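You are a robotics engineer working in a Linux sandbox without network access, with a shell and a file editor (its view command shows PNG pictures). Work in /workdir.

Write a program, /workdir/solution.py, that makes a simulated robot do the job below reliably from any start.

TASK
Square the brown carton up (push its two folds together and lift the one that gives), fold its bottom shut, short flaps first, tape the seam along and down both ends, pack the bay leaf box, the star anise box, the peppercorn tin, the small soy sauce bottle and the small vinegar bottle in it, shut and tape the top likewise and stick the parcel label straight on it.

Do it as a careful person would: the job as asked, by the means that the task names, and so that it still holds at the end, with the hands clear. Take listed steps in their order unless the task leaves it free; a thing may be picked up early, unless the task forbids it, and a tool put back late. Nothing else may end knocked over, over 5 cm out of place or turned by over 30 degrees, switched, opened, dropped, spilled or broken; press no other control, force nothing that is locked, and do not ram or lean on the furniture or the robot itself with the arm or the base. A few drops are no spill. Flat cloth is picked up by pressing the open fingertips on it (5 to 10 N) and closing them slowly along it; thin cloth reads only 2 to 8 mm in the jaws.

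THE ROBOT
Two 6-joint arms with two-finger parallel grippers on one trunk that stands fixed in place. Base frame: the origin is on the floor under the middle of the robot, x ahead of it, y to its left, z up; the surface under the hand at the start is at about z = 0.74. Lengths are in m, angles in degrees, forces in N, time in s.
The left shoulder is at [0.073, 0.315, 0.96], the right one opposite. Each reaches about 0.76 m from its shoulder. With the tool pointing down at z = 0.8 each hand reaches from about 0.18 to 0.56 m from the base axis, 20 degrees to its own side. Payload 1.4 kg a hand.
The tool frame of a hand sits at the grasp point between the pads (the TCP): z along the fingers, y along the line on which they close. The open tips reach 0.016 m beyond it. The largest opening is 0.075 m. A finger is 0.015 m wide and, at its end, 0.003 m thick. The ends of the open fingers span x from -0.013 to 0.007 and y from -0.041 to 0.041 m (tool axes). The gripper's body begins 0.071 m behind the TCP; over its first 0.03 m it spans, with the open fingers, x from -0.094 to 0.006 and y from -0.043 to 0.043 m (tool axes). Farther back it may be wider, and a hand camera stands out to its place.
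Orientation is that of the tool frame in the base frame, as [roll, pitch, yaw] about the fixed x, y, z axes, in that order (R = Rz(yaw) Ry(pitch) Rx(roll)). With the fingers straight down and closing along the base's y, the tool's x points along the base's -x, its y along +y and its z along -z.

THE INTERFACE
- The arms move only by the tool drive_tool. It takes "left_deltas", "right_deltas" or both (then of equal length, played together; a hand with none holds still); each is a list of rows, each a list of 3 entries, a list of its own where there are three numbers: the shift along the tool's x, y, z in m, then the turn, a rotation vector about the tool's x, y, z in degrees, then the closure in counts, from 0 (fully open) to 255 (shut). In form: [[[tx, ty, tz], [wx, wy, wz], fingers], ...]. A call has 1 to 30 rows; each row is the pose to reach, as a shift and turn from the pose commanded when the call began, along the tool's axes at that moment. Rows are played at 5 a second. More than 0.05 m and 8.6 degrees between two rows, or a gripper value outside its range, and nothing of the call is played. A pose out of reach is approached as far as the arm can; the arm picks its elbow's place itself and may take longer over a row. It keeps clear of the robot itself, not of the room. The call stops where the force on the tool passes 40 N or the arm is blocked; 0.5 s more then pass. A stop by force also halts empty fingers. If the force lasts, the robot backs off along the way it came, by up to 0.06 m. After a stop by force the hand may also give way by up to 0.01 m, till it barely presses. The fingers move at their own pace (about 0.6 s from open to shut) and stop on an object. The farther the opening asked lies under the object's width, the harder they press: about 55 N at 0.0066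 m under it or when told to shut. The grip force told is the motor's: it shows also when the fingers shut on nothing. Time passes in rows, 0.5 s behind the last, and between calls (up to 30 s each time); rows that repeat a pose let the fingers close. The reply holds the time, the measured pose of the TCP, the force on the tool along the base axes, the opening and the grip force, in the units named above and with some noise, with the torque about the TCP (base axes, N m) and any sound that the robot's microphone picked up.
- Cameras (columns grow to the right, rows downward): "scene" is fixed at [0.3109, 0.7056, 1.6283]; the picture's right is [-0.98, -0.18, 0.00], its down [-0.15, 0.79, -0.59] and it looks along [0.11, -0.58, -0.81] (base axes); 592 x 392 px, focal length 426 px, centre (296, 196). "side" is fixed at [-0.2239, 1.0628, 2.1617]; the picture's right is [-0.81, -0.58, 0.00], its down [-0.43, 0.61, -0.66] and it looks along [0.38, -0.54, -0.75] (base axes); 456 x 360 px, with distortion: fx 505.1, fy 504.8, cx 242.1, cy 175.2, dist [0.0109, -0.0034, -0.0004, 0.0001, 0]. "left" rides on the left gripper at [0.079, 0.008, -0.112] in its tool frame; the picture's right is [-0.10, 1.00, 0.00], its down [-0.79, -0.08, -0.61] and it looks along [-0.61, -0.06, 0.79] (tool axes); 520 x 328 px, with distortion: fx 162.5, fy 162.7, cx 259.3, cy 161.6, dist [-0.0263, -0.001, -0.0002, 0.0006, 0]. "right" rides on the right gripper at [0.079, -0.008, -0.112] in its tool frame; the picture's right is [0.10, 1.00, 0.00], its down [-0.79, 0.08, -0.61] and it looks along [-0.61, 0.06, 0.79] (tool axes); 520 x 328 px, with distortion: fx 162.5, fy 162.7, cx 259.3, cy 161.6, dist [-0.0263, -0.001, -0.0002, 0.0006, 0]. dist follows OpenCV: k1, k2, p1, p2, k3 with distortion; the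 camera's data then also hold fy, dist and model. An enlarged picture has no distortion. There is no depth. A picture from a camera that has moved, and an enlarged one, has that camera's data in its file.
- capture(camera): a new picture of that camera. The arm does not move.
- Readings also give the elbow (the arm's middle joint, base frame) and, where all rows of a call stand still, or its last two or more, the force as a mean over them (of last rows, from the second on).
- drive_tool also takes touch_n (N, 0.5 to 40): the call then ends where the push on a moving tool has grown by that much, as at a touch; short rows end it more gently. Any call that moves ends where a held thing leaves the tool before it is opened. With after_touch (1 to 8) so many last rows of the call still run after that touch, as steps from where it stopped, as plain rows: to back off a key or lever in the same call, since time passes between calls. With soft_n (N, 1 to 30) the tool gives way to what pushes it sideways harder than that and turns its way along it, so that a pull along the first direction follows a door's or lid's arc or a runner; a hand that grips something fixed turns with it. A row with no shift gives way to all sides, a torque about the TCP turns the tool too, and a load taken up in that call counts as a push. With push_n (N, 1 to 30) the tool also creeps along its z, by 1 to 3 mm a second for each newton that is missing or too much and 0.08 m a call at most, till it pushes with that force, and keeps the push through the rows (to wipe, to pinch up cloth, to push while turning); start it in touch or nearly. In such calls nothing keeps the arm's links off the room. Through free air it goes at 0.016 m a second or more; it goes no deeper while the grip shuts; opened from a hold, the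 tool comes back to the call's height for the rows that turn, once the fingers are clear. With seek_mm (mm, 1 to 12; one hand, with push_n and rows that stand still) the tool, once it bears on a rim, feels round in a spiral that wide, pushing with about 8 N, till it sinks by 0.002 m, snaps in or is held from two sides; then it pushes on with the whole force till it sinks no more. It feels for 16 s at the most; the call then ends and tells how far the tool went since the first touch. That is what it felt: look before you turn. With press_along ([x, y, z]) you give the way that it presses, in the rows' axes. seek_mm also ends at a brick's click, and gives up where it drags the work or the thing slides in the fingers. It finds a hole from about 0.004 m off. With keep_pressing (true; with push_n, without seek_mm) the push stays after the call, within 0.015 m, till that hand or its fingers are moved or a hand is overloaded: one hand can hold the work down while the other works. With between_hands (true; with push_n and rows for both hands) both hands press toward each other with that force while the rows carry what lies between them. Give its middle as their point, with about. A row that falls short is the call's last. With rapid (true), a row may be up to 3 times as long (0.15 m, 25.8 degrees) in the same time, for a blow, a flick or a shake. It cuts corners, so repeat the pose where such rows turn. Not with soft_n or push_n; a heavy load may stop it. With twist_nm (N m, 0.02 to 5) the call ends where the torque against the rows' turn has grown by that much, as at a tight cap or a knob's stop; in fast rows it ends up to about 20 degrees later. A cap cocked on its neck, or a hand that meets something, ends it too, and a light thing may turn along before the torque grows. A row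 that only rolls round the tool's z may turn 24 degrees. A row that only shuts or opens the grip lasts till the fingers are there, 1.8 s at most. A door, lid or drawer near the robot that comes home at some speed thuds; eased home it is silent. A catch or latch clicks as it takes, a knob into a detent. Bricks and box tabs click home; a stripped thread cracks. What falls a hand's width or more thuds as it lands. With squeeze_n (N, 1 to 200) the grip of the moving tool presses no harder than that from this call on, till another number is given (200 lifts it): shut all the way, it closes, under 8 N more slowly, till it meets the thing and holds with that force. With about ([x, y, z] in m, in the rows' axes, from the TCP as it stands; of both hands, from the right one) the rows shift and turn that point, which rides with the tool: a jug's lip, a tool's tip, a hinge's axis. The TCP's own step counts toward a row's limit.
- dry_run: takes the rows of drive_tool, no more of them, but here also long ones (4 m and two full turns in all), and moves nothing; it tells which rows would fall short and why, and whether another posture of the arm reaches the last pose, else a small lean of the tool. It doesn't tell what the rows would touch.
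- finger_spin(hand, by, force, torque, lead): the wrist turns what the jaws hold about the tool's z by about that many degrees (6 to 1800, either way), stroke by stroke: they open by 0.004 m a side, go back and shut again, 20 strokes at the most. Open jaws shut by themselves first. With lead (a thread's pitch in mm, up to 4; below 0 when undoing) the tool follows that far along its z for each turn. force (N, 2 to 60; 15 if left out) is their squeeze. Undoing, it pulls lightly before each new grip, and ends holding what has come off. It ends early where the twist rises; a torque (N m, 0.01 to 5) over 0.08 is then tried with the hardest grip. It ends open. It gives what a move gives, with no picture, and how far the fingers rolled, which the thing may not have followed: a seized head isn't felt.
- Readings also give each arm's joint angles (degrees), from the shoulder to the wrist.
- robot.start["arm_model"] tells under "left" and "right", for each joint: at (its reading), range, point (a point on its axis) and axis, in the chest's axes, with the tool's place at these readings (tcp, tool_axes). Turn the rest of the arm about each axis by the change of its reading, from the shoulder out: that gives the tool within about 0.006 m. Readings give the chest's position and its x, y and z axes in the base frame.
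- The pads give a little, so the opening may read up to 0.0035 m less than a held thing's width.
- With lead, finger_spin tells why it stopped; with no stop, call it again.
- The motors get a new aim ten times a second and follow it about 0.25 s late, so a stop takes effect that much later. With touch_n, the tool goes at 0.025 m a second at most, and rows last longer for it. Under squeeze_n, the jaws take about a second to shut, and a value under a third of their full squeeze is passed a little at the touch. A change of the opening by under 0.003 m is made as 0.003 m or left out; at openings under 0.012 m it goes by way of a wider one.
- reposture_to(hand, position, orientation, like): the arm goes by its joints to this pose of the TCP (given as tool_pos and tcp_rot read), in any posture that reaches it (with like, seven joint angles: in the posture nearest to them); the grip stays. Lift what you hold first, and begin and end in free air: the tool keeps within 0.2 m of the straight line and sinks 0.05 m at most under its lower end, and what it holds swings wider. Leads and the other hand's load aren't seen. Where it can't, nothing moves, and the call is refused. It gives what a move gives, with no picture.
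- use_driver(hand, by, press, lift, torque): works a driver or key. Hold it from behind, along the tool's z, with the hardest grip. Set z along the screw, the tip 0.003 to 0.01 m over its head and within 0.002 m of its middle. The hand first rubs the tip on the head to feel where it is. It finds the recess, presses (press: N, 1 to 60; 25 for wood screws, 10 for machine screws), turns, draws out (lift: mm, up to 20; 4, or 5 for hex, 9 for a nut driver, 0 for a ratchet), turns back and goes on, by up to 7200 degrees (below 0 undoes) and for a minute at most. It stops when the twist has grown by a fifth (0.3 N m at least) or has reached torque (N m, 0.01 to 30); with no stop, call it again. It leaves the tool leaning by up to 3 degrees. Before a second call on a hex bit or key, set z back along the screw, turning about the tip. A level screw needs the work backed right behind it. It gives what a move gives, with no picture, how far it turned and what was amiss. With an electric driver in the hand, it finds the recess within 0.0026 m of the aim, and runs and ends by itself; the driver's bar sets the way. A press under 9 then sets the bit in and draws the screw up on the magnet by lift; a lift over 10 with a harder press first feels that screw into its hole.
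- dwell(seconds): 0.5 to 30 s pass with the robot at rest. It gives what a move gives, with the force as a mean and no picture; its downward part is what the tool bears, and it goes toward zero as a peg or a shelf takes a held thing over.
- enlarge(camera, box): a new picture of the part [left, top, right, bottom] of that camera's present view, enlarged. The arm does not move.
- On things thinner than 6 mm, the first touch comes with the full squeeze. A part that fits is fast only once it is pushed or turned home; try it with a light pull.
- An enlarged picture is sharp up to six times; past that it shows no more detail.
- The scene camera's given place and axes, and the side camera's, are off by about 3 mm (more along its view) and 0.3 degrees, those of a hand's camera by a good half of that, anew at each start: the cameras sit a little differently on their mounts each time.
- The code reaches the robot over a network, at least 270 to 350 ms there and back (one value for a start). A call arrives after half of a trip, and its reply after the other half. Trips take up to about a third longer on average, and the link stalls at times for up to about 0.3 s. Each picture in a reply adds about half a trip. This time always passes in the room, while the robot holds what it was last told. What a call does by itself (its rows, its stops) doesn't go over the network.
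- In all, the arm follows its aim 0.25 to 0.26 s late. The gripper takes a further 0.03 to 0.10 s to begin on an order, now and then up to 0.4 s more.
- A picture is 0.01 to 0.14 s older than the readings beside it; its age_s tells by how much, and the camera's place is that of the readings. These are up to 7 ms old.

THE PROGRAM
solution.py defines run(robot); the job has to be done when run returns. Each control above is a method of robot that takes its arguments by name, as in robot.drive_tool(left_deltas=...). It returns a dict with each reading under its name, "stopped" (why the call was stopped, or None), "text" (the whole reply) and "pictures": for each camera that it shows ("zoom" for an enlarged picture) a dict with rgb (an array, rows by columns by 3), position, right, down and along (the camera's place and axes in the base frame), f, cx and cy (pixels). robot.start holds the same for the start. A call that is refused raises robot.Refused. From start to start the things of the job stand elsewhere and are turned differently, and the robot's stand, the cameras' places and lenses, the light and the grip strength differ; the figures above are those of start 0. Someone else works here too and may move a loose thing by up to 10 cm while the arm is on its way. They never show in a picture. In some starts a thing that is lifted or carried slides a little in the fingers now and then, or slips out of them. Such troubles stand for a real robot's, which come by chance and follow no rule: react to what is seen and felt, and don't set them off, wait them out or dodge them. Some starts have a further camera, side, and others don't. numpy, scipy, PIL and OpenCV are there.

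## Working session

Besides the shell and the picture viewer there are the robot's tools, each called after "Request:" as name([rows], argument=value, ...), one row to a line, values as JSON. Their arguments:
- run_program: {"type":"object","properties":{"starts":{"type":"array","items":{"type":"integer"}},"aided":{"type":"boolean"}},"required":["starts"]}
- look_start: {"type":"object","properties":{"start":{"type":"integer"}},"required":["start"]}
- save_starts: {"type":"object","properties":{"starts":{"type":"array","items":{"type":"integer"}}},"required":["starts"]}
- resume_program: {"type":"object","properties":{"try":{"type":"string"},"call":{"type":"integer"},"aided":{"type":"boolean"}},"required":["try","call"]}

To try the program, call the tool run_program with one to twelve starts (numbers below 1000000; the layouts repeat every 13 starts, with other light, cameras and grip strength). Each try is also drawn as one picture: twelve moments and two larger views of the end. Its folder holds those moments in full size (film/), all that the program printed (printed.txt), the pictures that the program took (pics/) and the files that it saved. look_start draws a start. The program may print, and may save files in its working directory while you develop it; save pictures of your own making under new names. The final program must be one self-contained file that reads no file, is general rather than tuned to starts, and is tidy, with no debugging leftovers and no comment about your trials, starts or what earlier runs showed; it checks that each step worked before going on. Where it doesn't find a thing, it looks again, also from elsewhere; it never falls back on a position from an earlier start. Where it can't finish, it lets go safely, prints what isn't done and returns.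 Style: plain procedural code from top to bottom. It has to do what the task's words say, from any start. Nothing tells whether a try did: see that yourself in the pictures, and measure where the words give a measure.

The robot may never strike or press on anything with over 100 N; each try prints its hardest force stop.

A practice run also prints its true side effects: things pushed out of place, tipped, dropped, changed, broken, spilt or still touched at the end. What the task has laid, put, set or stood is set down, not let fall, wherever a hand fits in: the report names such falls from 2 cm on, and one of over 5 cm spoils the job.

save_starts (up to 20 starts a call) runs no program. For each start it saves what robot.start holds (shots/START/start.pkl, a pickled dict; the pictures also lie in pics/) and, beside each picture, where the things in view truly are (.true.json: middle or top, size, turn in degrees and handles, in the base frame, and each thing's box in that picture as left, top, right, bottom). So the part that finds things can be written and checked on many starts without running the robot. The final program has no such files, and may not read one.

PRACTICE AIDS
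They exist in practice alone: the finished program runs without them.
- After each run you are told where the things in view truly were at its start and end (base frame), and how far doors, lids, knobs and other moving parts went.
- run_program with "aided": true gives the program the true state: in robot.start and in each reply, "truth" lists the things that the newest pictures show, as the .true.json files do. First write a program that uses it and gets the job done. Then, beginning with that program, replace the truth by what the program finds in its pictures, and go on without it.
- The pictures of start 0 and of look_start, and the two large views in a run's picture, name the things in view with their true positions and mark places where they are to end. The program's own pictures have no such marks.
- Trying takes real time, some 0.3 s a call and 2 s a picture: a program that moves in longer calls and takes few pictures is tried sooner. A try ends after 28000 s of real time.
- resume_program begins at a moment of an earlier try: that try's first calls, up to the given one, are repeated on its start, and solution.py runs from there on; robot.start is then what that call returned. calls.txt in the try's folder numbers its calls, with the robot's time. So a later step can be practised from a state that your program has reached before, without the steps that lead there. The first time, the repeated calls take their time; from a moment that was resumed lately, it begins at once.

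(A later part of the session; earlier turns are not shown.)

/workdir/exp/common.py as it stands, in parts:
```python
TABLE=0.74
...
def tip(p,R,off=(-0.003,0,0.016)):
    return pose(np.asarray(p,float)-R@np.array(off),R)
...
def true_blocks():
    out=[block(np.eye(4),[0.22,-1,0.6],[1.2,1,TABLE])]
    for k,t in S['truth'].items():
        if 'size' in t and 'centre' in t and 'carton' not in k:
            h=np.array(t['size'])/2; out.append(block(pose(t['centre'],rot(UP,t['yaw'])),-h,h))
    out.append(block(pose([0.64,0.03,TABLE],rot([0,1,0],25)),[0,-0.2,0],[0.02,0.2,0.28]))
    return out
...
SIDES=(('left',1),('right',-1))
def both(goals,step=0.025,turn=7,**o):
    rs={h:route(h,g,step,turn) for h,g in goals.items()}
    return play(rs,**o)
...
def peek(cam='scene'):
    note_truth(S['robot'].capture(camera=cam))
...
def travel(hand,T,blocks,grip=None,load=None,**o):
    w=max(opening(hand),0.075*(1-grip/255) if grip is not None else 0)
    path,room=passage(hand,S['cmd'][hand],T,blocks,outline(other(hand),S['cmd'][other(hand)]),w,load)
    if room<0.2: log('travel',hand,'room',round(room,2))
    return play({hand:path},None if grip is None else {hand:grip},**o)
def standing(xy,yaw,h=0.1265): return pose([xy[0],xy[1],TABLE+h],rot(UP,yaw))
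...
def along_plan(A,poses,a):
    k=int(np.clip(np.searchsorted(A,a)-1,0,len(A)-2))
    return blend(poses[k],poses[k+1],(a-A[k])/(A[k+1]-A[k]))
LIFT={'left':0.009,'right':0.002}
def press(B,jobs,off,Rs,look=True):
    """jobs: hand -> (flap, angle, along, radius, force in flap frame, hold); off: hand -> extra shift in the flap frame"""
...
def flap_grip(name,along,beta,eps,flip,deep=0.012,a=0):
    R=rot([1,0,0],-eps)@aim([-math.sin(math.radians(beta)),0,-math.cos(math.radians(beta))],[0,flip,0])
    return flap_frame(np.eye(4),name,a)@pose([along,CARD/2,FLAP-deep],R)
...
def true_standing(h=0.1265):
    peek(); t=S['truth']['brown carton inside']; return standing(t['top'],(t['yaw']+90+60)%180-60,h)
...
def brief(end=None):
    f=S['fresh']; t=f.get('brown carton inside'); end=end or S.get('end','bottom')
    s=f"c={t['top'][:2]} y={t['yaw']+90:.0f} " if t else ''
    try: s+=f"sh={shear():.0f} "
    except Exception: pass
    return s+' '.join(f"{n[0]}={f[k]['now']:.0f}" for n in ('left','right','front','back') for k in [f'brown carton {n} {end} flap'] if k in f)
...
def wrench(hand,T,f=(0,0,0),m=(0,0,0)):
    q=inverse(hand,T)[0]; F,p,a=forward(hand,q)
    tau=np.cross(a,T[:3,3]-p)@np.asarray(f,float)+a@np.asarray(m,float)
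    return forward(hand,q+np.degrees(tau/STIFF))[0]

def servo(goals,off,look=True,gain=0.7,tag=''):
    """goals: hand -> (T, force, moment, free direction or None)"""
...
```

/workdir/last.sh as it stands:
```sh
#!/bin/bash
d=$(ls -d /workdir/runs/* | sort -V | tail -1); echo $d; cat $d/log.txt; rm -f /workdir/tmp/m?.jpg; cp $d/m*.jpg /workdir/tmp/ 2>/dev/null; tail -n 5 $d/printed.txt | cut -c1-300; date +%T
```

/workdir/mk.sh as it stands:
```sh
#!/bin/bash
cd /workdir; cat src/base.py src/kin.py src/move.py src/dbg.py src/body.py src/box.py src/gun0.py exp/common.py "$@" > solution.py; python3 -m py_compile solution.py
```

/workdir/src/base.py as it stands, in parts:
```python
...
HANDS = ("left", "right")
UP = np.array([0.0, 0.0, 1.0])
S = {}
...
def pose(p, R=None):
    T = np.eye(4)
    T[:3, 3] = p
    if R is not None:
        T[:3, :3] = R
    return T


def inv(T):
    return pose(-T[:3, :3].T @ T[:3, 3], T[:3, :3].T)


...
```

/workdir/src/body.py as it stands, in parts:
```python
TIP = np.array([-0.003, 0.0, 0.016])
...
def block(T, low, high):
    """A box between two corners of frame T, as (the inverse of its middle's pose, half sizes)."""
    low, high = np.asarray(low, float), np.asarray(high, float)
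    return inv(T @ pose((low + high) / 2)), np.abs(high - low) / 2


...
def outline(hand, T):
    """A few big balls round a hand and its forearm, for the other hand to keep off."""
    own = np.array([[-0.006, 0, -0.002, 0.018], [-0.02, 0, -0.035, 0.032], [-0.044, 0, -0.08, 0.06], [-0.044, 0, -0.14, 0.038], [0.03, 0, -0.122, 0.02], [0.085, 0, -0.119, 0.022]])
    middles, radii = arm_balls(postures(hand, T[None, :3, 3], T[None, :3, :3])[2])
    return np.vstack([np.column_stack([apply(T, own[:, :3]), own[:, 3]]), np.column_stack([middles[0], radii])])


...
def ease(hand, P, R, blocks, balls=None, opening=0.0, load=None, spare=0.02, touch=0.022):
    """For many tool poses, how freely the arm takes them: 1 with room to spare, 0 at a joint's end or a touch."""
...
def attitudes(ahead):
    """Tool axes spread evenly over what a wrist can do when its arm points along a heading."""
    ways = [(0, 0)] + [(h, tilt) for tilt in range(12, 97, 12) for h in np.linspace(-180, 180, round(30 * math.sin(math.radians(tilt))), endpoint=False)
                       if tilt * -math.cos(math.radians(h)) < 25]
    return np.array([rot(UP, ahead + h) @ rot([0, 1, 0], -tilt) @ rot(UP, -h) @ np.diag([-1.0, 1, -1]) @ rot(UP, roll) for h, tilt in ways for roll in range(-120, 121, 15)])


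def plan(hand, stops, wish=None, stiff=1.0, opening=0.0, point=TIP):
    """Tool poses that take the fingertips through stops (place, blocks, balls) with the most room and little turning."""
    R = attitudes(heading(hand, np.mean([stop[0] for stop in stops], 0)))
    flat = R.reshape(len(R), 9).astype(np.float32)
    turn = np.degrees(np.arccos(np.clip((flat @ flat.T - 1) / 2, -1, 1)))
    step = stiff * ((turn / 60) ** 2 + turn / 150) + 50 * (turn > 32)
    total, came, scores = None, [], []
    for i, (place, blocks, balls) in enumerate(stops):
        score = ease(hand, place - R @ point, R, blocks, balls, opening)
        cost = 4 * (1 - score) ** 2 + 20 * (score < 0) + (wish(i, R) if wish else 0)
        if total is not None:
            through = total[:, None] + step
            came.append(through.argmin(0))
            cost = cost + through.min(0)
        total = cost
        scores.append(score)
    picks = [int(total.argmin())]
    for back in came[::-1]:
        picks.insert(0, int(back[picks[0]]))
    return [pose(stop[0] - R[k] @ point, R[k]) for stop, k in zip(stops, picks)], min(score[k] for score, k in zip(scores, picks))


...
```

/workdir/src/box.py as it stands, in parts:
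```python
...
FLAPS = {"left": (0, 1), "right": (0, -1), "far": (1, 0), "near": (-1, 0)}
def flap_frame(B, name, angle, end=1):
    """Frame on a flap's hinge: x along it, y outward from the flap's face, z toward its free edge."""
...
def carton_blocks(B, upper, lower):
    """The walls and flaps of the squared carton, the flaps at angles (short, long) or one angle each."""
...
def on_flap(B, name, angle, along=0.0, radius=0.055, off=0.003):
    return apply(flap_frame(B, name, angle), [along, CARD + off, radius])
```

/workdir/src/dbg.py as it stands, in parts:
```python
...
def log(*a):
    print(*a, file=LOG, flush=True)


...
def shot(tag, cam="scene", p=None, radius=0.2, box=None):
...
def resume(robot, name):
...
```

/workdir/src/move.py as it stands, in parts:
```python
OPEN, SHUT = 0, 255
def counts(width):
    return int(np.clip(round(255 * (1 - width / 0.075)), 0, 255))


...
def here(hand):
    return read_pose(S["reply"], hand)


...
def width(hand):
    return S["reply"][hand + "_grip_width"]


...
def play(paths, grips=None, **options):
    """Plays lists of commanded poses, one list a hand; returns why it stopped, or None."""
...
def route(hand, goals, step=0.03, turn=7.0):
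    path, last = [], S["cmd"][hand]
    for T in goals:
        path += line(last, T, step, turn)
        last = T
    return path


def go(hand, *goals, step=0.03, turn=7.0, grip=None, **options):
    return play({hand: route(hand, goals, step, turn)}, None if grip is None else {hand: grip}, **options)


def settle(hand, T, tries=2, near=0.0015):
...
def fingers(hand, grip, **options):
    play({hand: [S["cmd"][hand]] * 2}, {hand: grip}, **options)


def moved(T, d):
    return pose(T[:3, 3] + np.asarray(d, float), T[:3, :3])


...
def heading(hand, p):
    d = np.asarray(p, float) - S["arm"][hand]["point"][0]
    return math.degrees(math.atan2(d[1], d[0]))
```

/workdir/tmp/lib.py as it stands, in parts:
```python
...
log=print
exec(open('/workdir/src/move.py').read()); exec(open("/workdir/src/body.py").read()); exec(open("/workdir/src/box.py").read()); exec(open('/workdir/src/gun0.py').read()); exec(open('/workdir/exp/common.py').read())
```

View /workdir/tmp/m0.jpg

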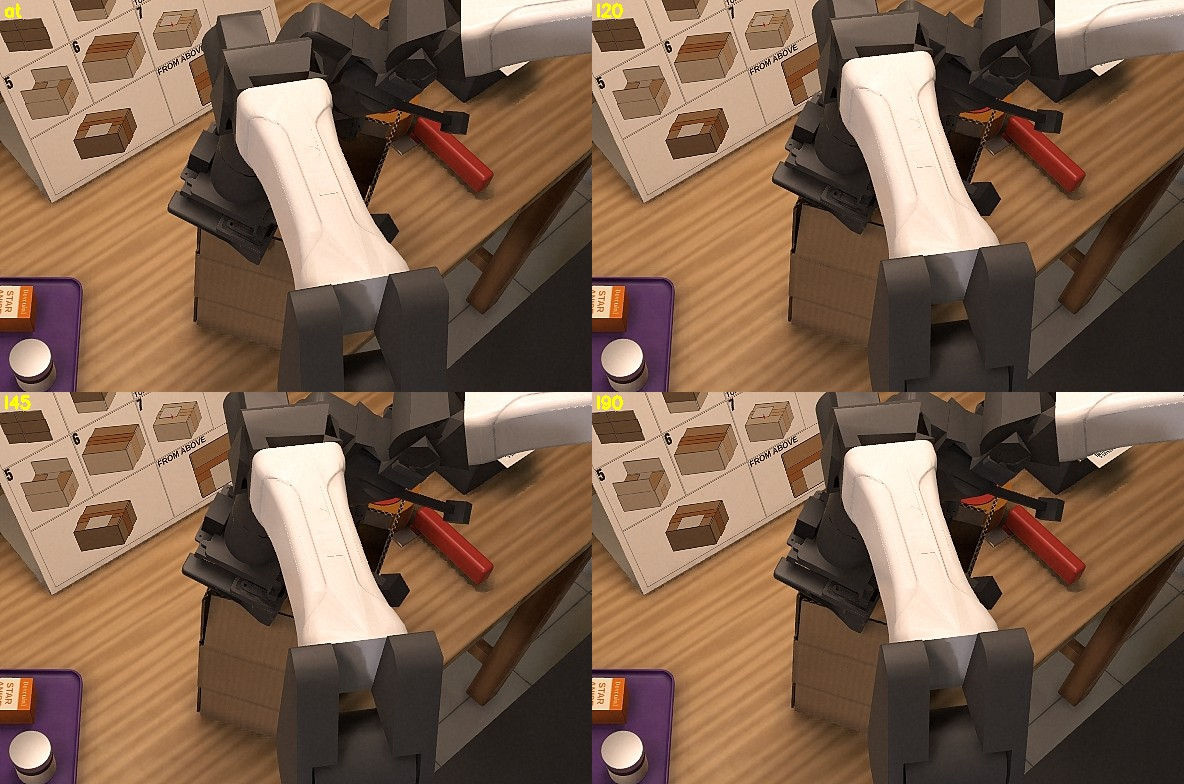

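```bash
cd /workdir
python3 - <<'E'
s=open('/workdir/src/body.py').read()
s=s.replace('''    R = attitudes(heading(hand, np.mean([stop[0] for stop in stops], 0)))
    flat''','''    R = attitudes(heading(hand, np.mean([stop[0] for stop in stops], 0)))
    R = R[allow(R)] if allow else R
    tips = np.einsum("nij,nj->ni", R, np.broadcast_to(point(R) if callable(point) else point, (len(R), 3)))
    flat''').replace('opening=0.0, point=TIP):','opening=0.0, point=TIP, allow=None):').replace('ease(hand, place - R @ point, R,','ease(hand, place - tips, R,').replace('pose(stop[0] - R[k] @ point, R[k])','pose(stop[0] - tips[k], R[k])')
open('/workdir/src/body.py','w').write(s)
E
cat >> exp/common.py <<'E'
def pad_plan(h,B,name,A,upper,lower,balls,rad=0.058,along=0,w=0.04,room=None):
    room=true_blocks() if room is None else room; out=flap_frame(B,name,0)[:3,1]
    stops=[(on_flap(B,name,max(a,0),along,rad,0.001+(0.018 if a<0 else 0))+LIFT[h]*UP,room+carton_blocks(B,{**upper,name:max(a,0)},lower),balls) for a in A]
    point=lambda R: TIP+np.outer(np.sign(R[:,:,1]@out),[0,w/2,0])
    def wish(i,R):
        square=1-np.abs(R[:,:,1]@out)
        return (6 if A[i]<50 else 1.5)*square**2+3*np.maximum(R[:,:,2]@out+0.1,0)
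    P,sc=plan(h,stops,wish,2.0,w,point,lambda R: np.abs(R[:,:,1]@out)>0.55)
    return P,sc
def pinch_score(h,B,name,along,beta,flip,a,upper,lower,balls=None,room=(),w=0.004):
    T=B@flap_grip(name,along,beta,0,flip,0.015,a)
    bl=carton_blocks(B,{**upper,name:a},lower); del bl[3*list(FLAPS).index(name)+1]
    return T,ease(h,T[None,:3,3],T[None,:3,:3],bl+list(room),balls,w)[0]
E
cat > tmp/q.py <<'E'
exec(open('/workdir/tmp/lay.py').read().split("if __name__")[0])
import itertools,time
room=[block(np.eye(4),[0.22,-1,0.6],[1.2,1,TABLE])]
A=[-12,0,25,55,90,115,138]
for h0,lower in ((0.1265,(0,0)),(0.054,(90,90))):
  for x,y,yaw in itertools.product((0.40,0.44),(0,),(-10,0,12,25)):
    B=standing((x,y),yaw,h0); up=dict(left=0,right=0,far=0,near=0); t=time.time()
    T,s1=pinch_score('right',B,'far',0.04,45,-1,0,up,lower)
    P,s2=pad_plan('left',B,'left',A,up,lower,outline('right',T),room=room)
    up['left']=88
    T,s3=pinch_score('left',B,'far',-0.04,-45,1,0,up,lower)
    Q,s4=pad_plan('right',B,'right',A,up,lower,outline('left',T),room=room)
    up['right']=88
    s5=[pinch_score('left',B,'far',-0.04,-45,1,a,up,lower)[1] for a in (30,50,65)]
    T=B@flap_grip('far',-0.04,-45,0,1,0.015,45); up['far']=45
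    N,s6=pad_plan('right',B,'near',[-12,0,25,55,90],up,lower,outline('left',T),room=room)
    print(h0,x,y,yaw,np.round([s1,s2,s3,s4,*s5,s6],2),P[1][:3,2].round(1),Q[1][:3,2].round(1),N[1][:3,2].round(1),round(time.time()-t,1))
E
python3 tmp/q.py
```

```text
0.1265 0.4 0 -10 [ 1.    0.32  0.67  0.44  1.   -0.1  -1.5   0.72] [ 0.3 -0.2 -0.9] [ 0.3  0.2 -0.9] [ 0.6  0.8 -0.3] 0.8
0.1265 0.4 0 0 [ 0.86  0.46  0.86  0.37  1.   -0.1  -1.5   0.69] [ 0.3 -0.2 -0.9] [ 0.3  0.2 -0.9] [ 0.4  0.8 -0.5] 0.8
0.1265 0.4 0 12 [ 0.41  0.5   1.    0.46  1.   -0.1  -1.5   0.74] [ 0.3 -0.2 -0.9] [ 0.3  0.2 -0.9] [ 0.3  0.8 -0.5] 0.8
0.1265 0.4 0 25 [-1.16  0.34  1.    0.46  1.   -0.1  -1.5   0.77] [ 0.4 -0.  -0.9] [ 0.4  0.5 -0.8] [ 0.   0.9 -0.3] 0.9
0.1265 0.44 0 -10 [ 0.91  0.38 -1.16  0.45  1.   -0.1  -1.5   0.72] [ 0.4 -0.4 -0.8] [ 0.3  0.2 -0.9] [ 0.6  0.7 -0.3] 0.8
0.1265 0.44 0 0 [ 0.66  0.18  0.66  0.18  1.   -0.1  -1.5   0.69] [ 0.4 -0.2 -0.9] [ 0.4  0.2 -0.9] [ 0.5  0.8 -0.3] 0.8
0.1265 0.44 0 12 [-1.16  0.5   0.94  0.45  1.   -0.1  -1.5   0.74] [ 0.3 -0.2 -0.9] [ 0.4  0.4 -0.8] [ 0.3  0.8 -0.5] 0.8
0.1265 0.44 0 25 [-1.16  0.37  1.    0.43  1.   -0.1  -1.5   0.72] [ 0.4 -0.  -0.9] [ 0.4  0.4 -0.8] [ 0.1  0.9 -0.5] 0.8
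0.054 0.4 0 -10 [ 1.    0.32  0.87  0.44  1.   -0.1  -1.5   0.72] [ 0.3 -0.2 -0.9] [ 0.3  0.2 -0.9] [ 0.6  0.8 -0.3] 0.9
0.054 0.4 0 0 [ 1.    0.46  1.    0.37  1.   -0.1  -1.5   0.69] [ 0.3 -0.2 -0.9] [ 0.3  0.2 -0.9] [ 0.4  0.8 -0.5] 0.8
0.054 0.4 0 12 [ 0.84  0.5   1.    0.46  1.   -0.1  -1.5   0.74] [ 0.3 -0.2 -0.9] [ 0.2  0.4 -0.9] [ 0.3  0.8 -0.5] 0.8
0.054 0.4 0 25 [-1.16  0.34  1.    0.46  1.   -0.1  -1.5   0.77] [ 0.4 -0.  -0.9] [ 0.2  0.4 -0.9] [ 0.   0.9 -0.3] 0.9
0.054 0.44 0 -10 [ 1.    0.38  0.39  0.45  1.   -0.1  -1.5   0.72] [ 0.2 -0.3 -0.9] [ 0.3  0.2 -0.9] [ 0.6  0.7 -0.3] 0.8
0.054 0.44 0 0 [ 0.89  0.18  0.89  0.18  1.   -0.1  -1.5   0.64] [ 0.4 -0.2 -0.9] [ 0.4  0.2 -0.9] [ 0.5  0.7 -0.5] 0.8
0.054 0.44 0 12 [-0.36  0.5   1.    0.45  1.   -0.1  -1.5   0.74] [ 0.3 -0.2 -0.9] [ 0.2  0.3 -0.9] [ 0.3  0.8 -0.5] 0.8
0.054 0.44 0 25 [-1.16  0.37  1.    0.43  1.   -0.1  -1.5   0.72] [ 0.4 -0.  -0.9] [ 0.2  0.3 -0.9] [ 0.1  0.9 -0.5] 0.8
```

```bash
cd /workdir && cat > exp/f9.py <<'E'

Z3=(0,0,0)
def pad_fold(h,B,name,up,lower,held,Theld,steps,force,A,c,w=0.04,along=0.0):
    """h pushes a flap with a pad while the other hand holds the far flap at Theld"""
    P,sc=pad_plan(h,B,name,A,up,lower,outline(held,Theld),w=w,along=along); log(h,name,'score',round(sc,2),P[1][:3,2].round(2),P[1][:3,1].round(2))
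    out=flap_frame(B,name,0)[:3,1]; sgn=np.sign(P[1][:3,1]@out)
    travel(h,moved(P[0],0.04*UP),true_blocks()+carton_blocks(B,up,lower),grip=counts(w)); go(h,P[0],step=0.012)
    off={h:np.zeros(3),held:S['cmd'][held][:3,3]-Theld[:3,3]}
    for a in steps:
        R=along_plan(A,P,a)[:3,:3]; T=moved(tip(on_flap(B,name,a,along,0.058,0.001)+LIFT[h]*UP,R),-sgn*R[:,1]*w/2)
        f=-np.interp(a,*force)*flap_frame(B,name,a)[:3,1]; flat=f*[1,1,0]
        servo({h:(T,f,Z3,None),held:(Theld,-2*UP-flat,Z3,UP)},off,tag=f'{name[0]}{a}')
        if a in (45,steps[-1]): shot(f'{name}{a}','scene',c,0.22)
    S['robot'].dwell(seconds=2)
    back=[T for T,a in zip(P,A) if 20<a<steps[-1]][::-1]
    both({h:back[:2 if steps[-1]>100 else 9]+[moved(back[1],0.06*UP)],held:[Theld]},step=0.015); peek(); log(brief())
SHORT=((0,10,20,32,45,60,75,90,105,120,134,138),([0,10,40,75,100,140],[0,3.5,5,5,4.5,3.5]),[-12,0,25,55,90,115,138])
LONG=((0,10,20,32,45,60,75,88,92),([0,10,40,75,100],[0,4,6,6,6]),[-12,0,25,55,75,92])
def run(robot):
    resume(robot,'033_start13'); lower=(0,0)
    go('right',moved(S['cmd']['right'],0.006*UP))
    B=true_standing(); c=B[:3,3]+[0,0,0.05]; log(brief()); up=dict(left=0,right=0,far=0,near=0)
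    pad_fold('left',B,'left',up,lower,'right',here('right'),*SHORT,c); up['left']=88
    B=true_standing(); G=lambda B,a=0: moved(B@flap_grip('far',-0.045,-45,0,1,0.015,a),LIFT['left']*UP)
    travel('left',moved(G(B),0.045*UP),true_blocks()+carton_blocks(B,up,lower),grip=counts(0.045)); go('left',G(B),step=0.012); settle('left',G(B))
    fingers('left',SHUT,squeeze_n=30); tips('shut','left'); fingers('right',counts(0.04)); go('right',moved(S['cmd']['right'],0.05*UP),step=0.015)
    D=standing((0.41,0.0),12)@inv(B); go('left',D@S['cmd']['left'],step=0.008,turn=3); shot('handed','scene',c,0.22); log(brief())
    B=true_standing(); pad_fold('right',B,'right',up,lower,'left',here('left'),*SHORT,c); up['right']=88
    B=true_standing(); pad_fold('right',B,'near',up,lower,'left',here('left'),*LONG,c,along=-0.02)
E
./mk.sh exp/f9.py
```

```text
(no output)
```

Request:
resume_program(try="033_start13", call=42, aided=true)

```text
start 13: the program ran to its end; ended at 322 s after 101 calls; force stops 0; side effects: padala carton back bottom is still touched; picture: runs/044_start13/film.png
truly, at the start (base frame, m): brown carton middle [0.419, 0.047, 0.742], turned -91.0 degrees; bay leaf box middle [0.67, 0.404, 0.76], turned 139.0 degrees; brown carton inside top [0.375, 0.048, 0.818], turned -91.0 degrees; star anise box middle [0.585, 0.306, 0.764], turned 139.0 degrees; peppercorn tin middle [0.497, 0.33, 0.772], turned 139.0 degrees; small soy sauce bottle middle [0.633, 0.49, 0.784], turned 139.0 degrees; small vinegar bottle middle [0.564, 0.411, 0.784], turned 139.0 degrees; parcel label middle [0.461, -0.459, 0.815], turned -94.0 degrees; brown carton back bottom flap middle [0.327, -0.1, 0.751], turned to 0.0 degrees (shut 90.0, open 0.0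); brown carton front bottom flap middle [0.331, 0.049, 0.742], turned to 0.0 degrees (shut 90.0, open 0.0); brown carton left bottom flap middle [0.335, 0.084, 0.748], turned to 0.0 degrees (shut 90.0, open 0.0); brown carton back wall middle [0.416, -0.103, 0.751], turned to 178.0 degrees (shut 90.0, open 0.0); brown carton left wall middle [0.42, 0.082, 0.748], turned to 2.0 degrees (shut 90.0, open 0.0); brown carton back top flap middle [0.504, -0.105, 0.751], turned to 0.0 degrees (shut 90.0, open 0.0); brown carton front top flap middle [0.508, 0.045, 0.742], turned to 0.0 degrees (shut 90.0, open 0.0); brown carton left top flap middle [0.505, 0.08, 0.748], turned to 0.0 degrees (shut 90.0, open 0.0)
truly, at the end (base frame, m): brown carton middle [0.324, 0.07, 0.866], turned -80.0 degrees; bay leaf box middle [0.67, 0.404, 0.76], turned 139.0 degrees; brown carton inside top [0.399, 0.083, 0.913], turned -80.0 degrees; star anise box middle [0.585, 0.306, 0.764], turned 139.0 degrees; peppercorn tin middle [0.497, 0.33, 0.772], turned 139.0 degrees; small soy sauce bottle middle [0.633, 0.49, 0.784], turned 139.0 degrees; small vinegar bottle middle [0.564, 0.411, 0.784], turned 139.0 degrees; parcel label middle [0.461, -0.459, 0.815], turned -94.0 degrees; brown carton back bottom flap middle [0.477, 0.056, 0.959], turned to -2.7 degrees (shut 90.0, open 0.0); brown carton back wall middle [0.477, 0.056, 0.87], turned to 105.6 degrees (shut 90.0, open 0.0); brown carton front bottom flap middle [0.321, 0.069, 0.955], turned to -1.5 degrees (shut 90.0, open 0.0); brown carton left bottom flap middle [0.379, 0.173, 0.953], turned to 0.4 degrees (shut 90.0, open 0.0); brown carton right bottom flap middle [0.419, -0.037, 0.952], turned to 15.3 degrees (shut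 90.0, open 0.0); brown carton right wall middle [0.42, -0.047, 0.868], turned to 74.4 degrees (shut 90.0, open 0.0); brown carton left wall middle [0.382, 0.173, 0.868], turned to 74.4 degrees (shut 90.0, open 0.0); brown carton back top flap middle [0.479, 0.057, 0.782], turned to 1.4 degrees (shut 90.0, open 0.0)
truly, parts that move: brown carton back bottom flap turns from 90 (shut) to 0 (open) degrees: 0 at the start, -9.5 to 2.2 on the way, -2.7 at the end; brown carton front bottom flap turns from 90 (shut) to 0 (open) degrees: 0 at the start, -3.5 to 1.3 on the way, -1.5 at the end; brown carton left bottom flap turns from 90 (shut) to 0 (open) degrees: 0 at the start, -0.6 to 13.4 on the way, 0.4 at the end; brown carton back wall turns from 90 (shut) to 0 (open) degrees: 178 at the start, 75.1 to 178 on the way, 105.6 at the end; brown carton left wall turns from 90 (shut) to 0 (open) degrees: 2 at the start, 2 to 104.9 on the way, 74.4 at the end; brown carton back top flap turns from 90 (shut) to 0 (open) degrees: 0 at the start, 0 to 12.9 on the way, 1.4 at the end; brown carton front top flap turns from 90 (shut) to 0 (open) degrees: 0 at the start, 0 to 0.1 on the way, 0.1 at the end; brown carton left top flap turns from 90 (shut) to 0 (open) degrees: 0 at the start, 0 to 1.2 on the way, 0.8 at the end
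```

```bash
cd /workdir && ./last.sh
```

```text
/workdir/runs/044_start13
resumed at 194.8 state of 194.4
c=[0.42, 0.021] y=2 sh=87 l=-0 r=0 f=1 b=0
left left score 0.34 [ 0.36 -0.2  -0.91] [ 0.26  0.96 -0.11]
l0 l o=[0 0 0] e=[-2 2 1] r o=[-1 0 -6] e=[-0 0 -0] c=[0.42, 0.021] y=2 sh=87 l=-1 r=0 f=1 b=0
l10 l o=[ 1 -1 -0] e=[ 1 -11 2] r o=[-1 0 -6] e=[-2 5 0] c=[0.42, 0.01] y=2 sh=92 l=3 r=0 f=1 b=1
l20 l o=[ 0 7 -2] e=[ 1 -4 3] r o=[ 1 -3 -6] e=[-2 4 -0] c=[0.421, 0.007] y=2 sh=93 l=4 r=0 f=1 b=1
l32 l o=[-0 10 -4] e=[ 0 1 -1] r o=[ 2 -6 -6] e=[-2 4 -0] c=[0.422, -0.006] y=2 sh=98 l=5 r=0 f=1 b=0
l45 l o=[-0 9 -3] e=[-3 5 -4] r o=[ 3 -9 -6] e=[-1 2 -0] c=[0.424, -0.017] y=3 sh=102 l=6 r=0 f=1 b=0
l60 l o=[ 2 6 -0] e=[ -5 10 -10] r o=[ 4 -11 -6] e=[ 1 -1 -0] c=[0.427, -0.024] y=3 sh=104 l=8 r=0 f=1 b=0
l75 l o=[ 5 -1 6] e=[-3 15 -4] r o=[ 4 -10 -6] e=[ 2 -4 -1] c=[0.428, -0.027] y=3 sh=104 l=9 r=0 f=1 b=0
l90 l o=[ 7 -12 9] e=[-2 17 1] r o=[ 2 -8 -6] e=[ 3 -5 -0] c=[0.429, -0.032] y=2 sh=105 l=10 r=0 f=1 b=-0
l105 l o=[ 8 -24 8] e=[ 2 15 12] r o=[ 1 -4 -6] e=[ 3 -6 -0] c=[0.43, -0.032] y=2 sh=105 l=11 r=0 f=1 b=-0
l120 l o=[ 7 -30 -1] e=[ 7 8 18] r o=[-2 -0 -6] e=[ 6 -8 -1] c=[0.431, -0.034] y=1 sh=105 l=13 r=0 f=1 b=-1
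l134 l o=[ 3 -30 -13] e=[18 3 25] r o=[-6 5 -6] e=[ 9 -10 -1] c=[0.434, -0.029] y=-1 sh=103 l=12 r=0 f=1 b=-0
l138 l o=[-10 -30 -30] e=[18 -1 27] r o=[-12 12 -6] e=[ 7 -11 -1] c=[0.433, -0.029] y=-1 sh=102 l=8 r=0 f=1 b=1
!! stopped stopped in row 4 (left hand): the held thing left the tool; the commanded pose is now the measured one []
c=[0.432, -0.037] y=-1 sh=105 l=8 r=0 f=1 b=-0
travel left room -0.32
!! clipped left [ 25.  57.  14.  87.  50. -58.]
[shut] t=243.9 left tip=[ 0.5137 -0.0039  0.9849] lag=[ -1.   0. -10.] F=[-7.0, 2.8, 0.2] w=0.0028 
!! clipped right [ 23.  55.  14.  88.  52. -57.]
c=[0.411, 0.064] y=12 sh=78 l=1 r=-1 f=-0 b=-2
right right score 0.09 [ 0.44  0.6  -0.67] [-0.49  0.78  0.39]
travel right room -0.31
r0 r o=[0 0 0] e=[-0 -4 1] l o=[-2 5 3] e=[-6 6 -7] c=[0.401, 0.076] y=12 sh=76 l=1 r=2 f=-0 b=-2
r10 r o=[ 0 3 -1] e=[-6 4 -1] l o=[3 1 3] e=[-2 -2 -8] c=[0.415, 0.109] y=11 sh=61 l=1 r=4 f=-0 b=-4
r20 r o=[ 4 0 -0] e=[-2 -2 -1] l o=[4 3 3] e=[ -1 -1 -10] c=[0.416, 0.112] y=10 sh=61 l=1 r=6 f=-0 b=-4
r32 r o=[5 2 0] e=[ 4 -6 3] l o=[5 3 3] e=[ 0 1 -10] c=[0.417, 0.112] y=11 sh=61 l=1 r=11 f=-0 b=-4
r45 r o=[ 3 6 -2] e=[ 9 -9 9] l o=[4 3 3] e=[ 3 6 -11] c=[0.418, 0.119] y=12 sh=61 l=1 r=12 f=-0 b=-4
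r60 r o=[-4 12 -8] e=[16 -9 20] l o=[ 2 -2 3] e=[ 4 13 -14] c=[0.419, 0.127] y=14 sh=58 l=1 r=12 f=-0 b=-4
r75 r o=[-15 18 -22] e=[25 -5 27] l o=[ -1 -10 3] e=[ 6 19 -17] c=[0.418, 0.137] y=17 sh=55 l=1 r=12 f=-0 b=-5
r90 r o=[-30 22 -30] e=[31 -2 40] l o=[ -5 -24 3] e=[ 7 22 -20] c=[0.417, 0.143] y=20 sh=52 l=1 r=12 f=-0 b=-6
r105 r o=[-30 23 -30] e=[35 2 53] l o=[ -9 -30 3] e=[ 6 25 -21] c=[0.416, 0.146] y=23 sh=52 l=1 r=12 f=-0 b=-6
!! stopped None ['right hand out of reach, approached as far as the arm can: row 1 (row 1: the arm would meet the other arm; short by 0.007 m and 4.0 degrees)']
r120 r o=[-30 21 -30] e=[34 9 70] l o=[-14 -30 3] e=[ 3 28 -20] c=[0.411, 0.147] y=24 sh=52 l=1 r=12 f=-0 b=-5
!! stopped stopped in row 7 (right hand): the arm was blocked; the commanded pose is now the measured one []
r134 r o=[-30 15 -30] e=[42 17 93] l o=[-16 -30 3] e=[ 8 46 -21] c=[0.413, 0.153] y=27 sh=54 l=1 r=6 f=-0 b=-1
!! stopped stopped in row 20 (right hand): the arm was blocked; the commanded pose is now the measured one []
r138 r o=[-30 3 -30] e=[40 7 94] l o=[-21 -30 3] e=[ 6 41 -18] c=[0.414, 0.145] y=25 sh=57 l=1 r=1 f=-0 b=2
c=[0.42, 0.138] y=13 sh=55 l=1 r=-4 f=-0 b=-4
right near score 0.83 [ 0.35  0.79 -0.5 ] [-0.89  0.11 -0.45]
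!! stopped stopped in row 5 (right hand): the held thing left the tool; the commanded pose is now the measured one []
n0 r o=[0 0 0] e=[ 2 4 19] l o=[ 2 -13 10] e=[ -8 -13 -3] c=[0.402, 0.085] y=10 sh=70 l=1 r=13 f=1 b=-5
n10 r o=[ -2 -3 -14] e=[13 -6 -2] l o=[ 8 -4 10] e=[-24 -9 -7] c=[0.379, 0.079] y=10 sh=74 l=0 r=13 f=1 b=-4
n20 r o=[-11 1 -12] e=[ 5 -8 -10] l o=[25 3 10] e=[-19 -6 -11] c=[0.382, 0.078] y=9 sh=76 l=0 r=13 f=-1 b=-5
n32 r o=[-14 7 -5] e=[ 2 -7 -12] l o=[30 7 10] e=[-13 0 -11] c=[0.387, 0.082] y=9 sh=76 l=0 r=13 f=-1 b=-6
n45 r o=[-15 12 3] e=[ -4 -8 -15] l o=[30 7 10] e=[-11 -1 -11] c=[0.39, 0.082] y=9 sh=76 l=0 r=13 f=-1 b=-7
n60 r o=[-12 17 14] e=[-11 -5 -15] l o=[30 8 10] e=[ -8 -0 -11] c=[0.393, 0.084] y=9 sh=76 l=0 r=13 f=-2 b=-8
n75 r o=[-5 21 24] e=[-12 0 -8] l o=[30 8 10] e=[ -2 1 -10] c=[0.399, 0.086] y=9 sh=75 l=0 r=13 f=-3 b=-7
n88 r o=[ 4 21 30] e=[-8 1 2] l o=[30 7 10] e=[ 3 2 -10] c=[0.405, 0.086] y=9 sh=75 l=0 r=16 f=-3 b=-6
n92 r o=[ 9 20 29] e=[-4 1 3] l o=[28 5 10] e=[ 6 2 -11] c=[0.407, 0.085] y=9 sh=75 l=0 r=20 f=-4 b=-5
c=[0.399, 0.083] y=10 sh=74 l=0 r=15 f=-2 b=-3
15:24:10
```

```bash
cd /workdir
python3 - <<'E'
s=open('exp/f9.py').read()
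open('exp/common.py','a').write(s.split('def run(robot)')[0])
E
cat > exp/g1.py <<'E'

def run(robot):
    resume(robot,'033_start13'); lower=(0,0)
    go('right',moved(S['cmd']['right'],0.006*UP))
    B=true_standing(); c=B[:3,3]+[0,0,0.05]; log(brief()); up=dict(left=0,right=0,far=0,near=0)
    G=moved(B@flap_grip('far',-0.045,-45,0,1,0.018,0),LIFT['left']*UP)
    travel('left',G@pose([0,0,-0.055]),true_blocks()+carton_blocks(B,up,lower),grip=counts(0.045)); go('left',G,step=0.012); settle('left',G)
    fingers('left',SHUT,squeeze_n=20); tips('shut','left','right'); shot('both','scene',c,0.2); log(brief())
    T={h:here(h) for h in HANDS}; ey=B[:3,1]
    def gap(): return [round(1000*(here(h)[:3,3]-T[h][:3,3])@ey,1) for h in HANDS]
    for sq in (20,55):
        play({h:[S['cmd'][h]]*3 for h in HANDS},squeeze_n=sq)
        for f in (4,-4,8,-8):
            play({h:[wrench(h,T[h],s*f*ey)]*2 for h,s in SIDES}); g=[gap()]
            for k in range(2): robot_wait(2); g.append(gap())
            peek(); log(sq,f,g,brief(),[S['reply'][h+'_finger_force'] for h in HANDS])
    for down in (-1,6,12):
        for step in (0.001,0.006):
            o=[]
            for d in (0.025,-0.025):
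                play({h:route(h,[wrench(h,moved(T[h],d*ey),-down*UP)],step) for h in HANDS})
                o.append([round(1000*((here(h)[:3,3]-T[h][:3,3])@ey-d),1) for h in HANDS])
            peek(); log('down',down,step,o,brief())
def robot_wait(t): S['reply']=S['robot'].dwell(seconds=t)
E
./mk.sh exp/g1.py
```

```text
(no output)
```

Request:
resume_program(try="033_start13", call=42, aided=true)

```text
start 13: the program ran to its end; ended at 376 s after 69 calls; force stops 0; side effects: padala carton back bottom is still touched; picture: runs/045_start13/film.png
truly, at the start (base frame, m): brown carton middle [0.419, 0.047, 0.742], turned -91.0 degrees; bay leaf box middle [0.67, 0.404, 0.76], turned 139.0 degrees; brown carton inside top [0.375, 0.048, 0.818], turned -91.0 degrees; star anise box middle [0.585, 0.306, 0.764], turned 139.0 degrees; peppercorn tin middle [0.497, 0.33, 0.772], turned 139.0 degrees; small soy sauce bottle middle [0.633, 0.49, 0.784], turned 139.0 degrees; small vinegar bottle middle [0.564, 0.411, 0.784], turned 139.0 degrees; parcel label middle [0.461, -0.459, 0.815], turned -94.0 degrees; brown carton back bottom flap middle [0.327, -0.1, 0.751], turned to 0.0 degrees (shut 90.0, open 0.0); brown carton front bottom flap middle [0.331, 0.049, 0.742], turned to 0.0 degrees (shut 90.0, open 0.0); brown carton left bottom flap middle [0.335, 0.084, 0.748], turned to 0.0 degrees (shut 90.0, open 0.0); brown carton back wall middle [0.416, -0.103, 0.751], turned to 178.0 degrees (shut 90.0, open 0.0); brown carton left wall middle [0.42, 0.082, 0.748], turned to 2.0 degrees (shut 90.0, open 0.0); brown carton back top flap middle [0.504, -0.105, 0.751], turned to 0.0 degrees (shut 90.0, open 0.0); brown carton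 front top flap middle [0.508, 0.045, 0.742], turned to 0.0 degrees (shut 90.0, open 0.0); brown carton left top flap middle [0.505, 0.08, 0.748], turned to 0.0 degrees (shut 90.0, open 0.0)
truly, at the end (base frame, m): brown carton middle [0.338, 0.017, 0.869], turned -88.0 degrees; bay leaf box middle [0.67, 0.404, 0.76], turned 139.0 degrees; brown carton inside top [0.415, 0.019, 0.913], turned -88.0 degrees; star anise box middle [0.585, 0.306, 0.764], turned 139.0 degrees; peppercorn tin middle [0.497, 0.33, 0.772], turned 139.0 degrees; small soy sauce bottle middle [0.633, 0.49, 0.784], turned 139.0 degrees; small vinegar bottle middle [0.564, 0.411, 0.784], turned 139.0 degrees; parcel label middle [0.461, -0.459, 0.815], turned -94.0 degrees; brown carton back bottom flap middle [0.493, 0.008, 0.957], turned to -1.8 degrees (shut 90.0, open 0.0); brown carton left bottom flap middle [0.412, 0.123, 0.956], turned to -0.0 degrees (shut 90.0, open 0.0); brown carton right bottom flap middle [0.419, -0.1, 0.951], turned to 0.0 degrees (shut 90.0, open 0.0); brown carton back wall middle [0.492, 0.01, 0.869], turned to 94.9 degrees (shut 90.0, open 0.0); brown carton left wall middle [0.412, 0.125, 0.871], turned to 85.1 degrees (shut 90.0, open 0.0); brown carton right wall middle [0.419, -0.098, 0.866], turned to 85.1 degrees (shut 90.0, open 0.0); brown carton front bottom flap middle [0.339, 0.015, 0.958], turned to 1.2 degrees (shut 90.0, open 0.0); brown carton back top flap middle [0.492, 0.012, 0.78], turned to -0.6 degrees (shut 90.0, open 0.0)
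truly, parts that move: brown carton back bottom flap turns from 90 (shut) to 0 (open) degrees: 0 at the start, -1.8 to 0.2 on the way, -1.8 at the end; brown carton front bottom flap turns from 90 (shut) to 0 (open) degrees: 0 at the start, 0 to 1.2 on the way, 1.2 at the end; brown carton left bottom flap turns from 90 (shut) to 0 (open) degrees: 0 at the start, 0 to 0 on the way, -0 at the end; brown carton back wall turns from 90 (shut) to 0 (open) degrees: 178 at the start, 93.1 to 178 on the way, 94.9 at the end; brown carton left wall turns from 90 (shut) to 0 (open) degrees: 2 at the start, 2 to 86.9 on the way, 85.1 at the end; brown carton back top flap turns from 90 (shut) to 0 (open) degrees: 0 at the start, -0.6 to 0.2 on the way, -0.6 at the end; brown carton front top flap turns from 90 (shut) to 0 (open) degrees: 0 at the start, 0 to 0 on the way, 0 at the end; brown carton left top flap turns from 90 (shut) to 0 (open) degrees: 0 at the start, 0 to 0 on the way, 0 at the end
```

```bash
cd /workdir && ./last.sh
```

```text
/workdir/runs/045_start13
resumed at 194.8 state of 194.4
c=[0.42, 0.021] y=2 sh=87 l=-0 r=0 f=1 b=0
[shut] t=211.8 left tip=[0.4945 0.0561 0.9751] lag=[ 0.  2. -4.] F=[0.2, -0.1, -0.3] w=0.0032 right tip=[ 0.4977 -0.0063  0.9824] lag=[1. 0. 6.] F=[-5.3, -0.9, -1.2] w=0.0032 
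c=[0.419, 0.022] y=2 sh=87 l=-0 r=0 f=1 b=-1
20 4 [[np.float64(3.7), np.float64(-2.5)], [np.float64(3.6), np.float64(-2.6)], [np.float64(3.5), np.float64(-2.7)]] c=[0.419, 0.022] y=2 sh=87 l=-0 r=0 f=1 b=-1 [23.5, 22.6]
20 -4 [[np.float64(-1.6), np.float64(2.8)], [np.float64(-1.6), np.float64(2.8)], [np.float64(-1.6), np.float64(2.8)]] c=[0.419, 0.022] y=2 sh=87 l=-0 r=0 f=1 b=-1 [23.4, 22.4]
20 8 [[np.float64(5.7), np.float64(-4.3)], [np.float64(5.8), np.float64(-4.3)], [np.float64(5.8), np.float64(-4.2)]] c=[0.419, 0.022] y=2 sh=87 l=-0 r=0 f=1 b=-1 [23.1, 22.8]
20 -8 [[np.float64(-2.7), np.float64(4.2)], [np.float64(-2.7), np.float64(4.2)], [np.float64(-2.6), np.float64(4.3)]] c=[0.419, 0.023] y=2 sh=87 l=-0 r=0 f=1 b=-1 [23.4, 23.5]
55 4 [[np.float64(3.9), np.float64(-2.7)], [np.float64(3.9), np.float64(-2.6)], [np.float64(4.0), np.float64(-2.6)]] c=[0.42, 0.023] y=2 sh=87 l=-0 r=0 f=1 b=-1 [55.1, 54.9]
55 -4 [[np.float64(-1.6), np.float64(3.1)], [np.float64(-1.6), np.float64(3.0)], [np.float64(-1.7), np.float64(3.0)]] c=[0.42, 0.023] y=2 sh=86 l=-0 r=0 f=1 b=-1 [54.8, 54.9]
55 8 [[np.float64(5.1), np.float64(-4.6)], [np.float64(4.9), np.float64(-4.8)], [np.float64(4.8), np.float64(-4.9)]] c=[0.419, 0.023] y=2 sh=86 l=-0 r=0 f=1 b=-1 [55.6, 55.0]
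55 -8 [[np.float64(-4.3), np.float64(3.3)], [np.float64(-4.4), np.float64(3.2)], [np.float64(-4.4), np.float64(3.2)]] c=[0.42, 0.022] y=1 sh=86 l=-0 r=0 f=1 b=-2 [55.0, 55.0]
down -1 0.001 [[np.float64(-7.2), np.float64(-7.4)], [np.float64(4.5), np.float64(3.8)]] c=[0.422, 0.018] y=2 sh=81 l=-0 r=0 f=1 b=-1
down -1 0.006 [[np.float64(-3.3), np.float64(-3.9)], [np.float64(4.0), np.float64(3.5)]] c=[0.422, 0.02] y=2 sh=80 l=-0 r=0 f=1 b=-1
down 6 0.001 [[np.float64(-8.4), np.float64(-9.8)], [np.float64(13.1), np.float64(11.2)]] c=[0.417, 0.022] y=2 sh=83 l=-0 r=0 f=1 b=-2
down 6 0.006 [[np.float64(-8.1), np.float64(-9.3)], [np.float64(11.2), np.float64(9.6)]] c=[0.418, 0.016] y=2 sh=85 l=-0 r=0 f=1 b=-2
down 12 0.001 [[np.float64(-15.3), np.float64(-18.5)], [np.float64(16.0), np.float64(13.4)]] c=[0.416, 0.018] y=2 sh=86 l=-0 r=0 f=1 b=-2
down 12 0.006 [[np.float64(-15.5), np.float64(-18.1)], [np.float64(15.4), np.float64(12.5)]] c=[0.415, 0.019] y=2 sh=85 l=-0 r=0 f=1 b=-2
15:30:50
```

```bash
cd /workdir
cat > tmp/q.py <<'E'
exec(open('/workdir/tmp/lay.py').read().split("if __name__")[0])
import itertools,time
room=[block(np.eye(4),[0.22,-1,0.6],[1.2,1,TABLE])]
A=[0,25,55,90,115,138]
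for h0,lower in ((0.1265,(0,0)),):
  for x,y,yaw in itertools.product((0.40,0.44),(0,),(-10,0,12)):
    B=standing((x,y),yaw,h0); up=dict(left=0,right=0,far=0,near=0)
    for be in (25,35,45):
        T,s1=pinch_score('right',B,'right',0.0,be,-1,0,up,lower,w=0.04)
        L,s2=pinch_score('left',B,'left',0.0,-be,1,0,up,lower,outline('right',T),w=0.04)
        L2,s22=pinch_score('left',B,'left',0.0,-be,-1,0,up,lower,outline('right',T),w=0.04)
        P,s3=pad_plan('left',B,'left',A,up,lower,outline('right',T),room=room)
        print(x,y,yaw,be,np.round([s1,s2,s22,s3],2),L[:3,2].round(2),P[0][:3,2].round(2),P[-1][:3,2].round(2))
E
python3 tmp/q.py
```

```text
0.4 0 -10 25 [ 0.9   0.95 -2.84  0.35] [ 0.42 -0.07 -0.91] [ 0.34 -0.22 -0.91] [ 0.17 -0.56 -0.81]
0.4 0 -10 35 [ 1.    1.   -2.87  0.35] [ 0.56 -0.1  -0.82] [ 0.34 -0.22 -0.91] [ 0.17 -0.56 -0.81]
0.4 0 -10 45 [ 1.    1.   -2.98  0.35] [ 0.7  -0.12 -0.71] [ 0.34 -0.22 -0.91] [ 0.17 -0.56 -0.81]
0.4 0 0 25 [ 0.93  0.93 -1.81  0.52] [ 0.42  0.   -0.91] [ 0.34 -0.23 -0.91] [ 0.18 -0.36 -0.91]
0.4 0 0 35 [ 1.    1.   -1.82  0.52] [ 0.57  0.   -0.82] [ 0.34 -0.23 -0.91] [ 0.18 -0.36 -0.91]
0.4 0 0 45 [ 1.    1.   -1.94  0.52] [ 0.71  0.   -0.71] [ 0.34 -0.23 -0.91] [ 0.18 -0.36 -0.91]
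0.4 0 12 25 [ 0.95  0.89 -0.5   0.5 ] [ 0.41  0.09 -0.91] [ 0.33 -0.23 -0.91] [ 0.17 -0.37 -0.91]
0.4 0 12 35 [ 1.    1.   -0.42  0.5 ] [ 0.56  0.12 -0.82] [ 0.33 -0.23 -0.91] [ 0.17 -0.37 -0.91]
0.4 0 12 45 [ 1.    1.   -0.44  0.5 ] [ 0.69  0.15 -0.71] [ 0.33 -0.23 -0.91] [ 0.17 -0.37 -0.91]
0.44 0 -10 25 [ 0.89  0.92 -3.1   0.37] [ 0.42 -0.07 -0.91] [ 0.35 -0.2  -0.91] [ 0.2  -0.55 -0.81]
0.44 0 -10 35 [ 1.    1.   -3.13  0.37] [ 0.56 -0.1  -0.82] [ 0.35 -0.2  -0.91] [ 0.2  -0.55 -0.81]
0.44 0 -10 45 [ 1.    1.   -3.24  0.37] [ 0.7  -0.12 -0.71] [ 0.35 -0.2  -0.91] [ 0.2  -0.55 -0.81]
0.44 0 0 25 [ 0.91  0.91 -2.12  0.33] [ 0.42  0.   -0.91] [ 0.35 -0.21 -0.91] [ 0.2  -0.35 -0.91]
0.44 0 0 35 [ 1.    1.   -2.16  0.33] [ 0.57  0.   -0.82] [ 0.35 -0.21 -0.91] [ 0.2  -0.35 -0.91]
0.44 0 0 45 [ 1.    1.   -2.29  0.33] [ 0.71  0.   -0.71] [ 0.35 -0.21 -0.91] [ 0.2  -0.35 -0.91]
0.44 0 12 25 [ 0.92  0.88 -0.87  0.5 ] [ 0.41  0.09 -0.91] [ 0.35 -0.22 -0.91] [ 0.19 -0.36 -0.91]
0.44 0 12 35 [ 1.    1.   -0.84  0.5 ] [ 0.56  0.12 -0.82] [ 0.35 -0.22 -0.91] [ 0.19 -0.36 -0.91]
0.44 0 12 45 [ 1.    1.   -0.93  0.5 ] [ 0.69  0.15 -0.71] [ 0.35 -0.22 -0.91] [ 0.19 -0.36 -0.91]
```

```bash
cd /workdir && cat >> exp/common.py <<'E'
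def robot_wait(t): S['reply']=S['robot'].dwell(seconds=t)
def lifted(h,T): return moved(T,LIFT[h]*UP)
def pad_fold(h,B,name,up,lower,held,Theld,steps,force,A,c,w=0.04,along=0.0,rad=0.053,pinched=False):
    """h pushes a flap with a pad while the other hand holds at Theld"""
    P,sc=pad_plan(h,B,name,A,up,lower,outline(held,Theld),rad=rad,w=w,along=along); log(h,name,'score',round(sc,2),P[1][:3,2].round(2),P[1][:3,1].round(2))
    out=flap_frame(B,name,0)[:3,1]; sgn=np.sign(P[1][:3,1]@out)
    if pinched: fingers(h,counts(w)); go(h,P[0],step=0.012)
    else: travel(h,moved(P[0],0.045*UP),true_blocks()+carton_blocks(B,up,lower),grip=counts(w)); go(h,P[0],step=0.012)
    off={h:np.zeros(3),held:S['cmd'][held][:3,3]-Theld[:3,3]}
    for a in steps:
        R=along_plan(A,P,a)[:3,:3]; T=moved(tip(on_flap(B,name,a,along,rad,0.001)+LIFT[h]*UP,R),-sgn*R[:,1]*w/2)
        f=-np.interp(a,*force)*flap_frame(B,name,a)[:3,1]; flat=f*[1,1,0]
        servo({h:(T,f,Z3,None),held:(Theld,-2*UP-flat,Z3,UP)},off,tag=f'{name[0]}{a}')
        if a in (45,steps[-1]): shot(f'{name}{a}','side' if 'side' in S['fixed'] else 'scene',c,0.22)
        if a==45 and max(t['now'] for n,t in S['fresh'].items() if 'flap' in n and {'near':'front','far':'back'}.get(name,name) in n or 'now' in t and 0) <25: raise SystemExit
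    S['robot'].dwell(seconds=2)
    back=[T for T,a in zip(P,A) if 50<a<steps[-1]][::-1]
    both({h:back+[moved(back[-1],0.07*UP)],held:[Theld]},step=0.015); peek(); log(brief())
def pinch(h,B,G,bl,squeeze=30):
    T=lifted(h,B@G); travel(h,T@pose([0,0,-0.055]),bl,grip=counts(0.045)); go(h,T,step=0.012); settle(h,T); fingers(h,SHUT,squeeze_n=squeeze); log(h,'pinch',width(h)); return T
E
cat > exp/f10.py <<'E'

def run(robot):
    resume(robot,'033_start13'); lower=(0,0)
    B=true_standing(); c=B[:3,3]+[0,0,0.05]; log(brief()); up=dict(left=0,right=0,far=0,near=0)
    bl=lambda: true_blocks()+carton_blocks(B,up,lower)
    G=dict(right=flap_grip('right',0,30,0,-1,0.015),left=flap_grip('left',0,-30,0,1,0.015))
    go('right',moved(S['cmd']['right'],[-0.02,-0.03,0.01]))
    for h in ('right','left'): pinch(h,B,G[h],bl())
    B=standing((0.41,0.0),8); both({h:[lifted(h,B@G[h])] for h in HANDS},step=0.008,turn=3); shot('both','scene',c,0.22); log(brief())
    pad_fold('left',B,'left',up,lower,'right',here('right'),*SHORT,c,pinched=True); up['left']=88
    B=true_standing(); F=lambda a: flap_grip('far',-0.045,-45,0,1,0.015,a); T=pinch('left',B,F(0),bl(),55)
    pad_fold('right',B,'right',up,lower,'left',here('left'),*SHORT,c,pinched=True); up['right']=88
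    B=true_standing(); pad_fold('right',B,'near',up,lower,'left',here('left'),*LONG,c,along=-0.02)
E
./mk.sh exp/f10.py
```

```text
(no output)
```

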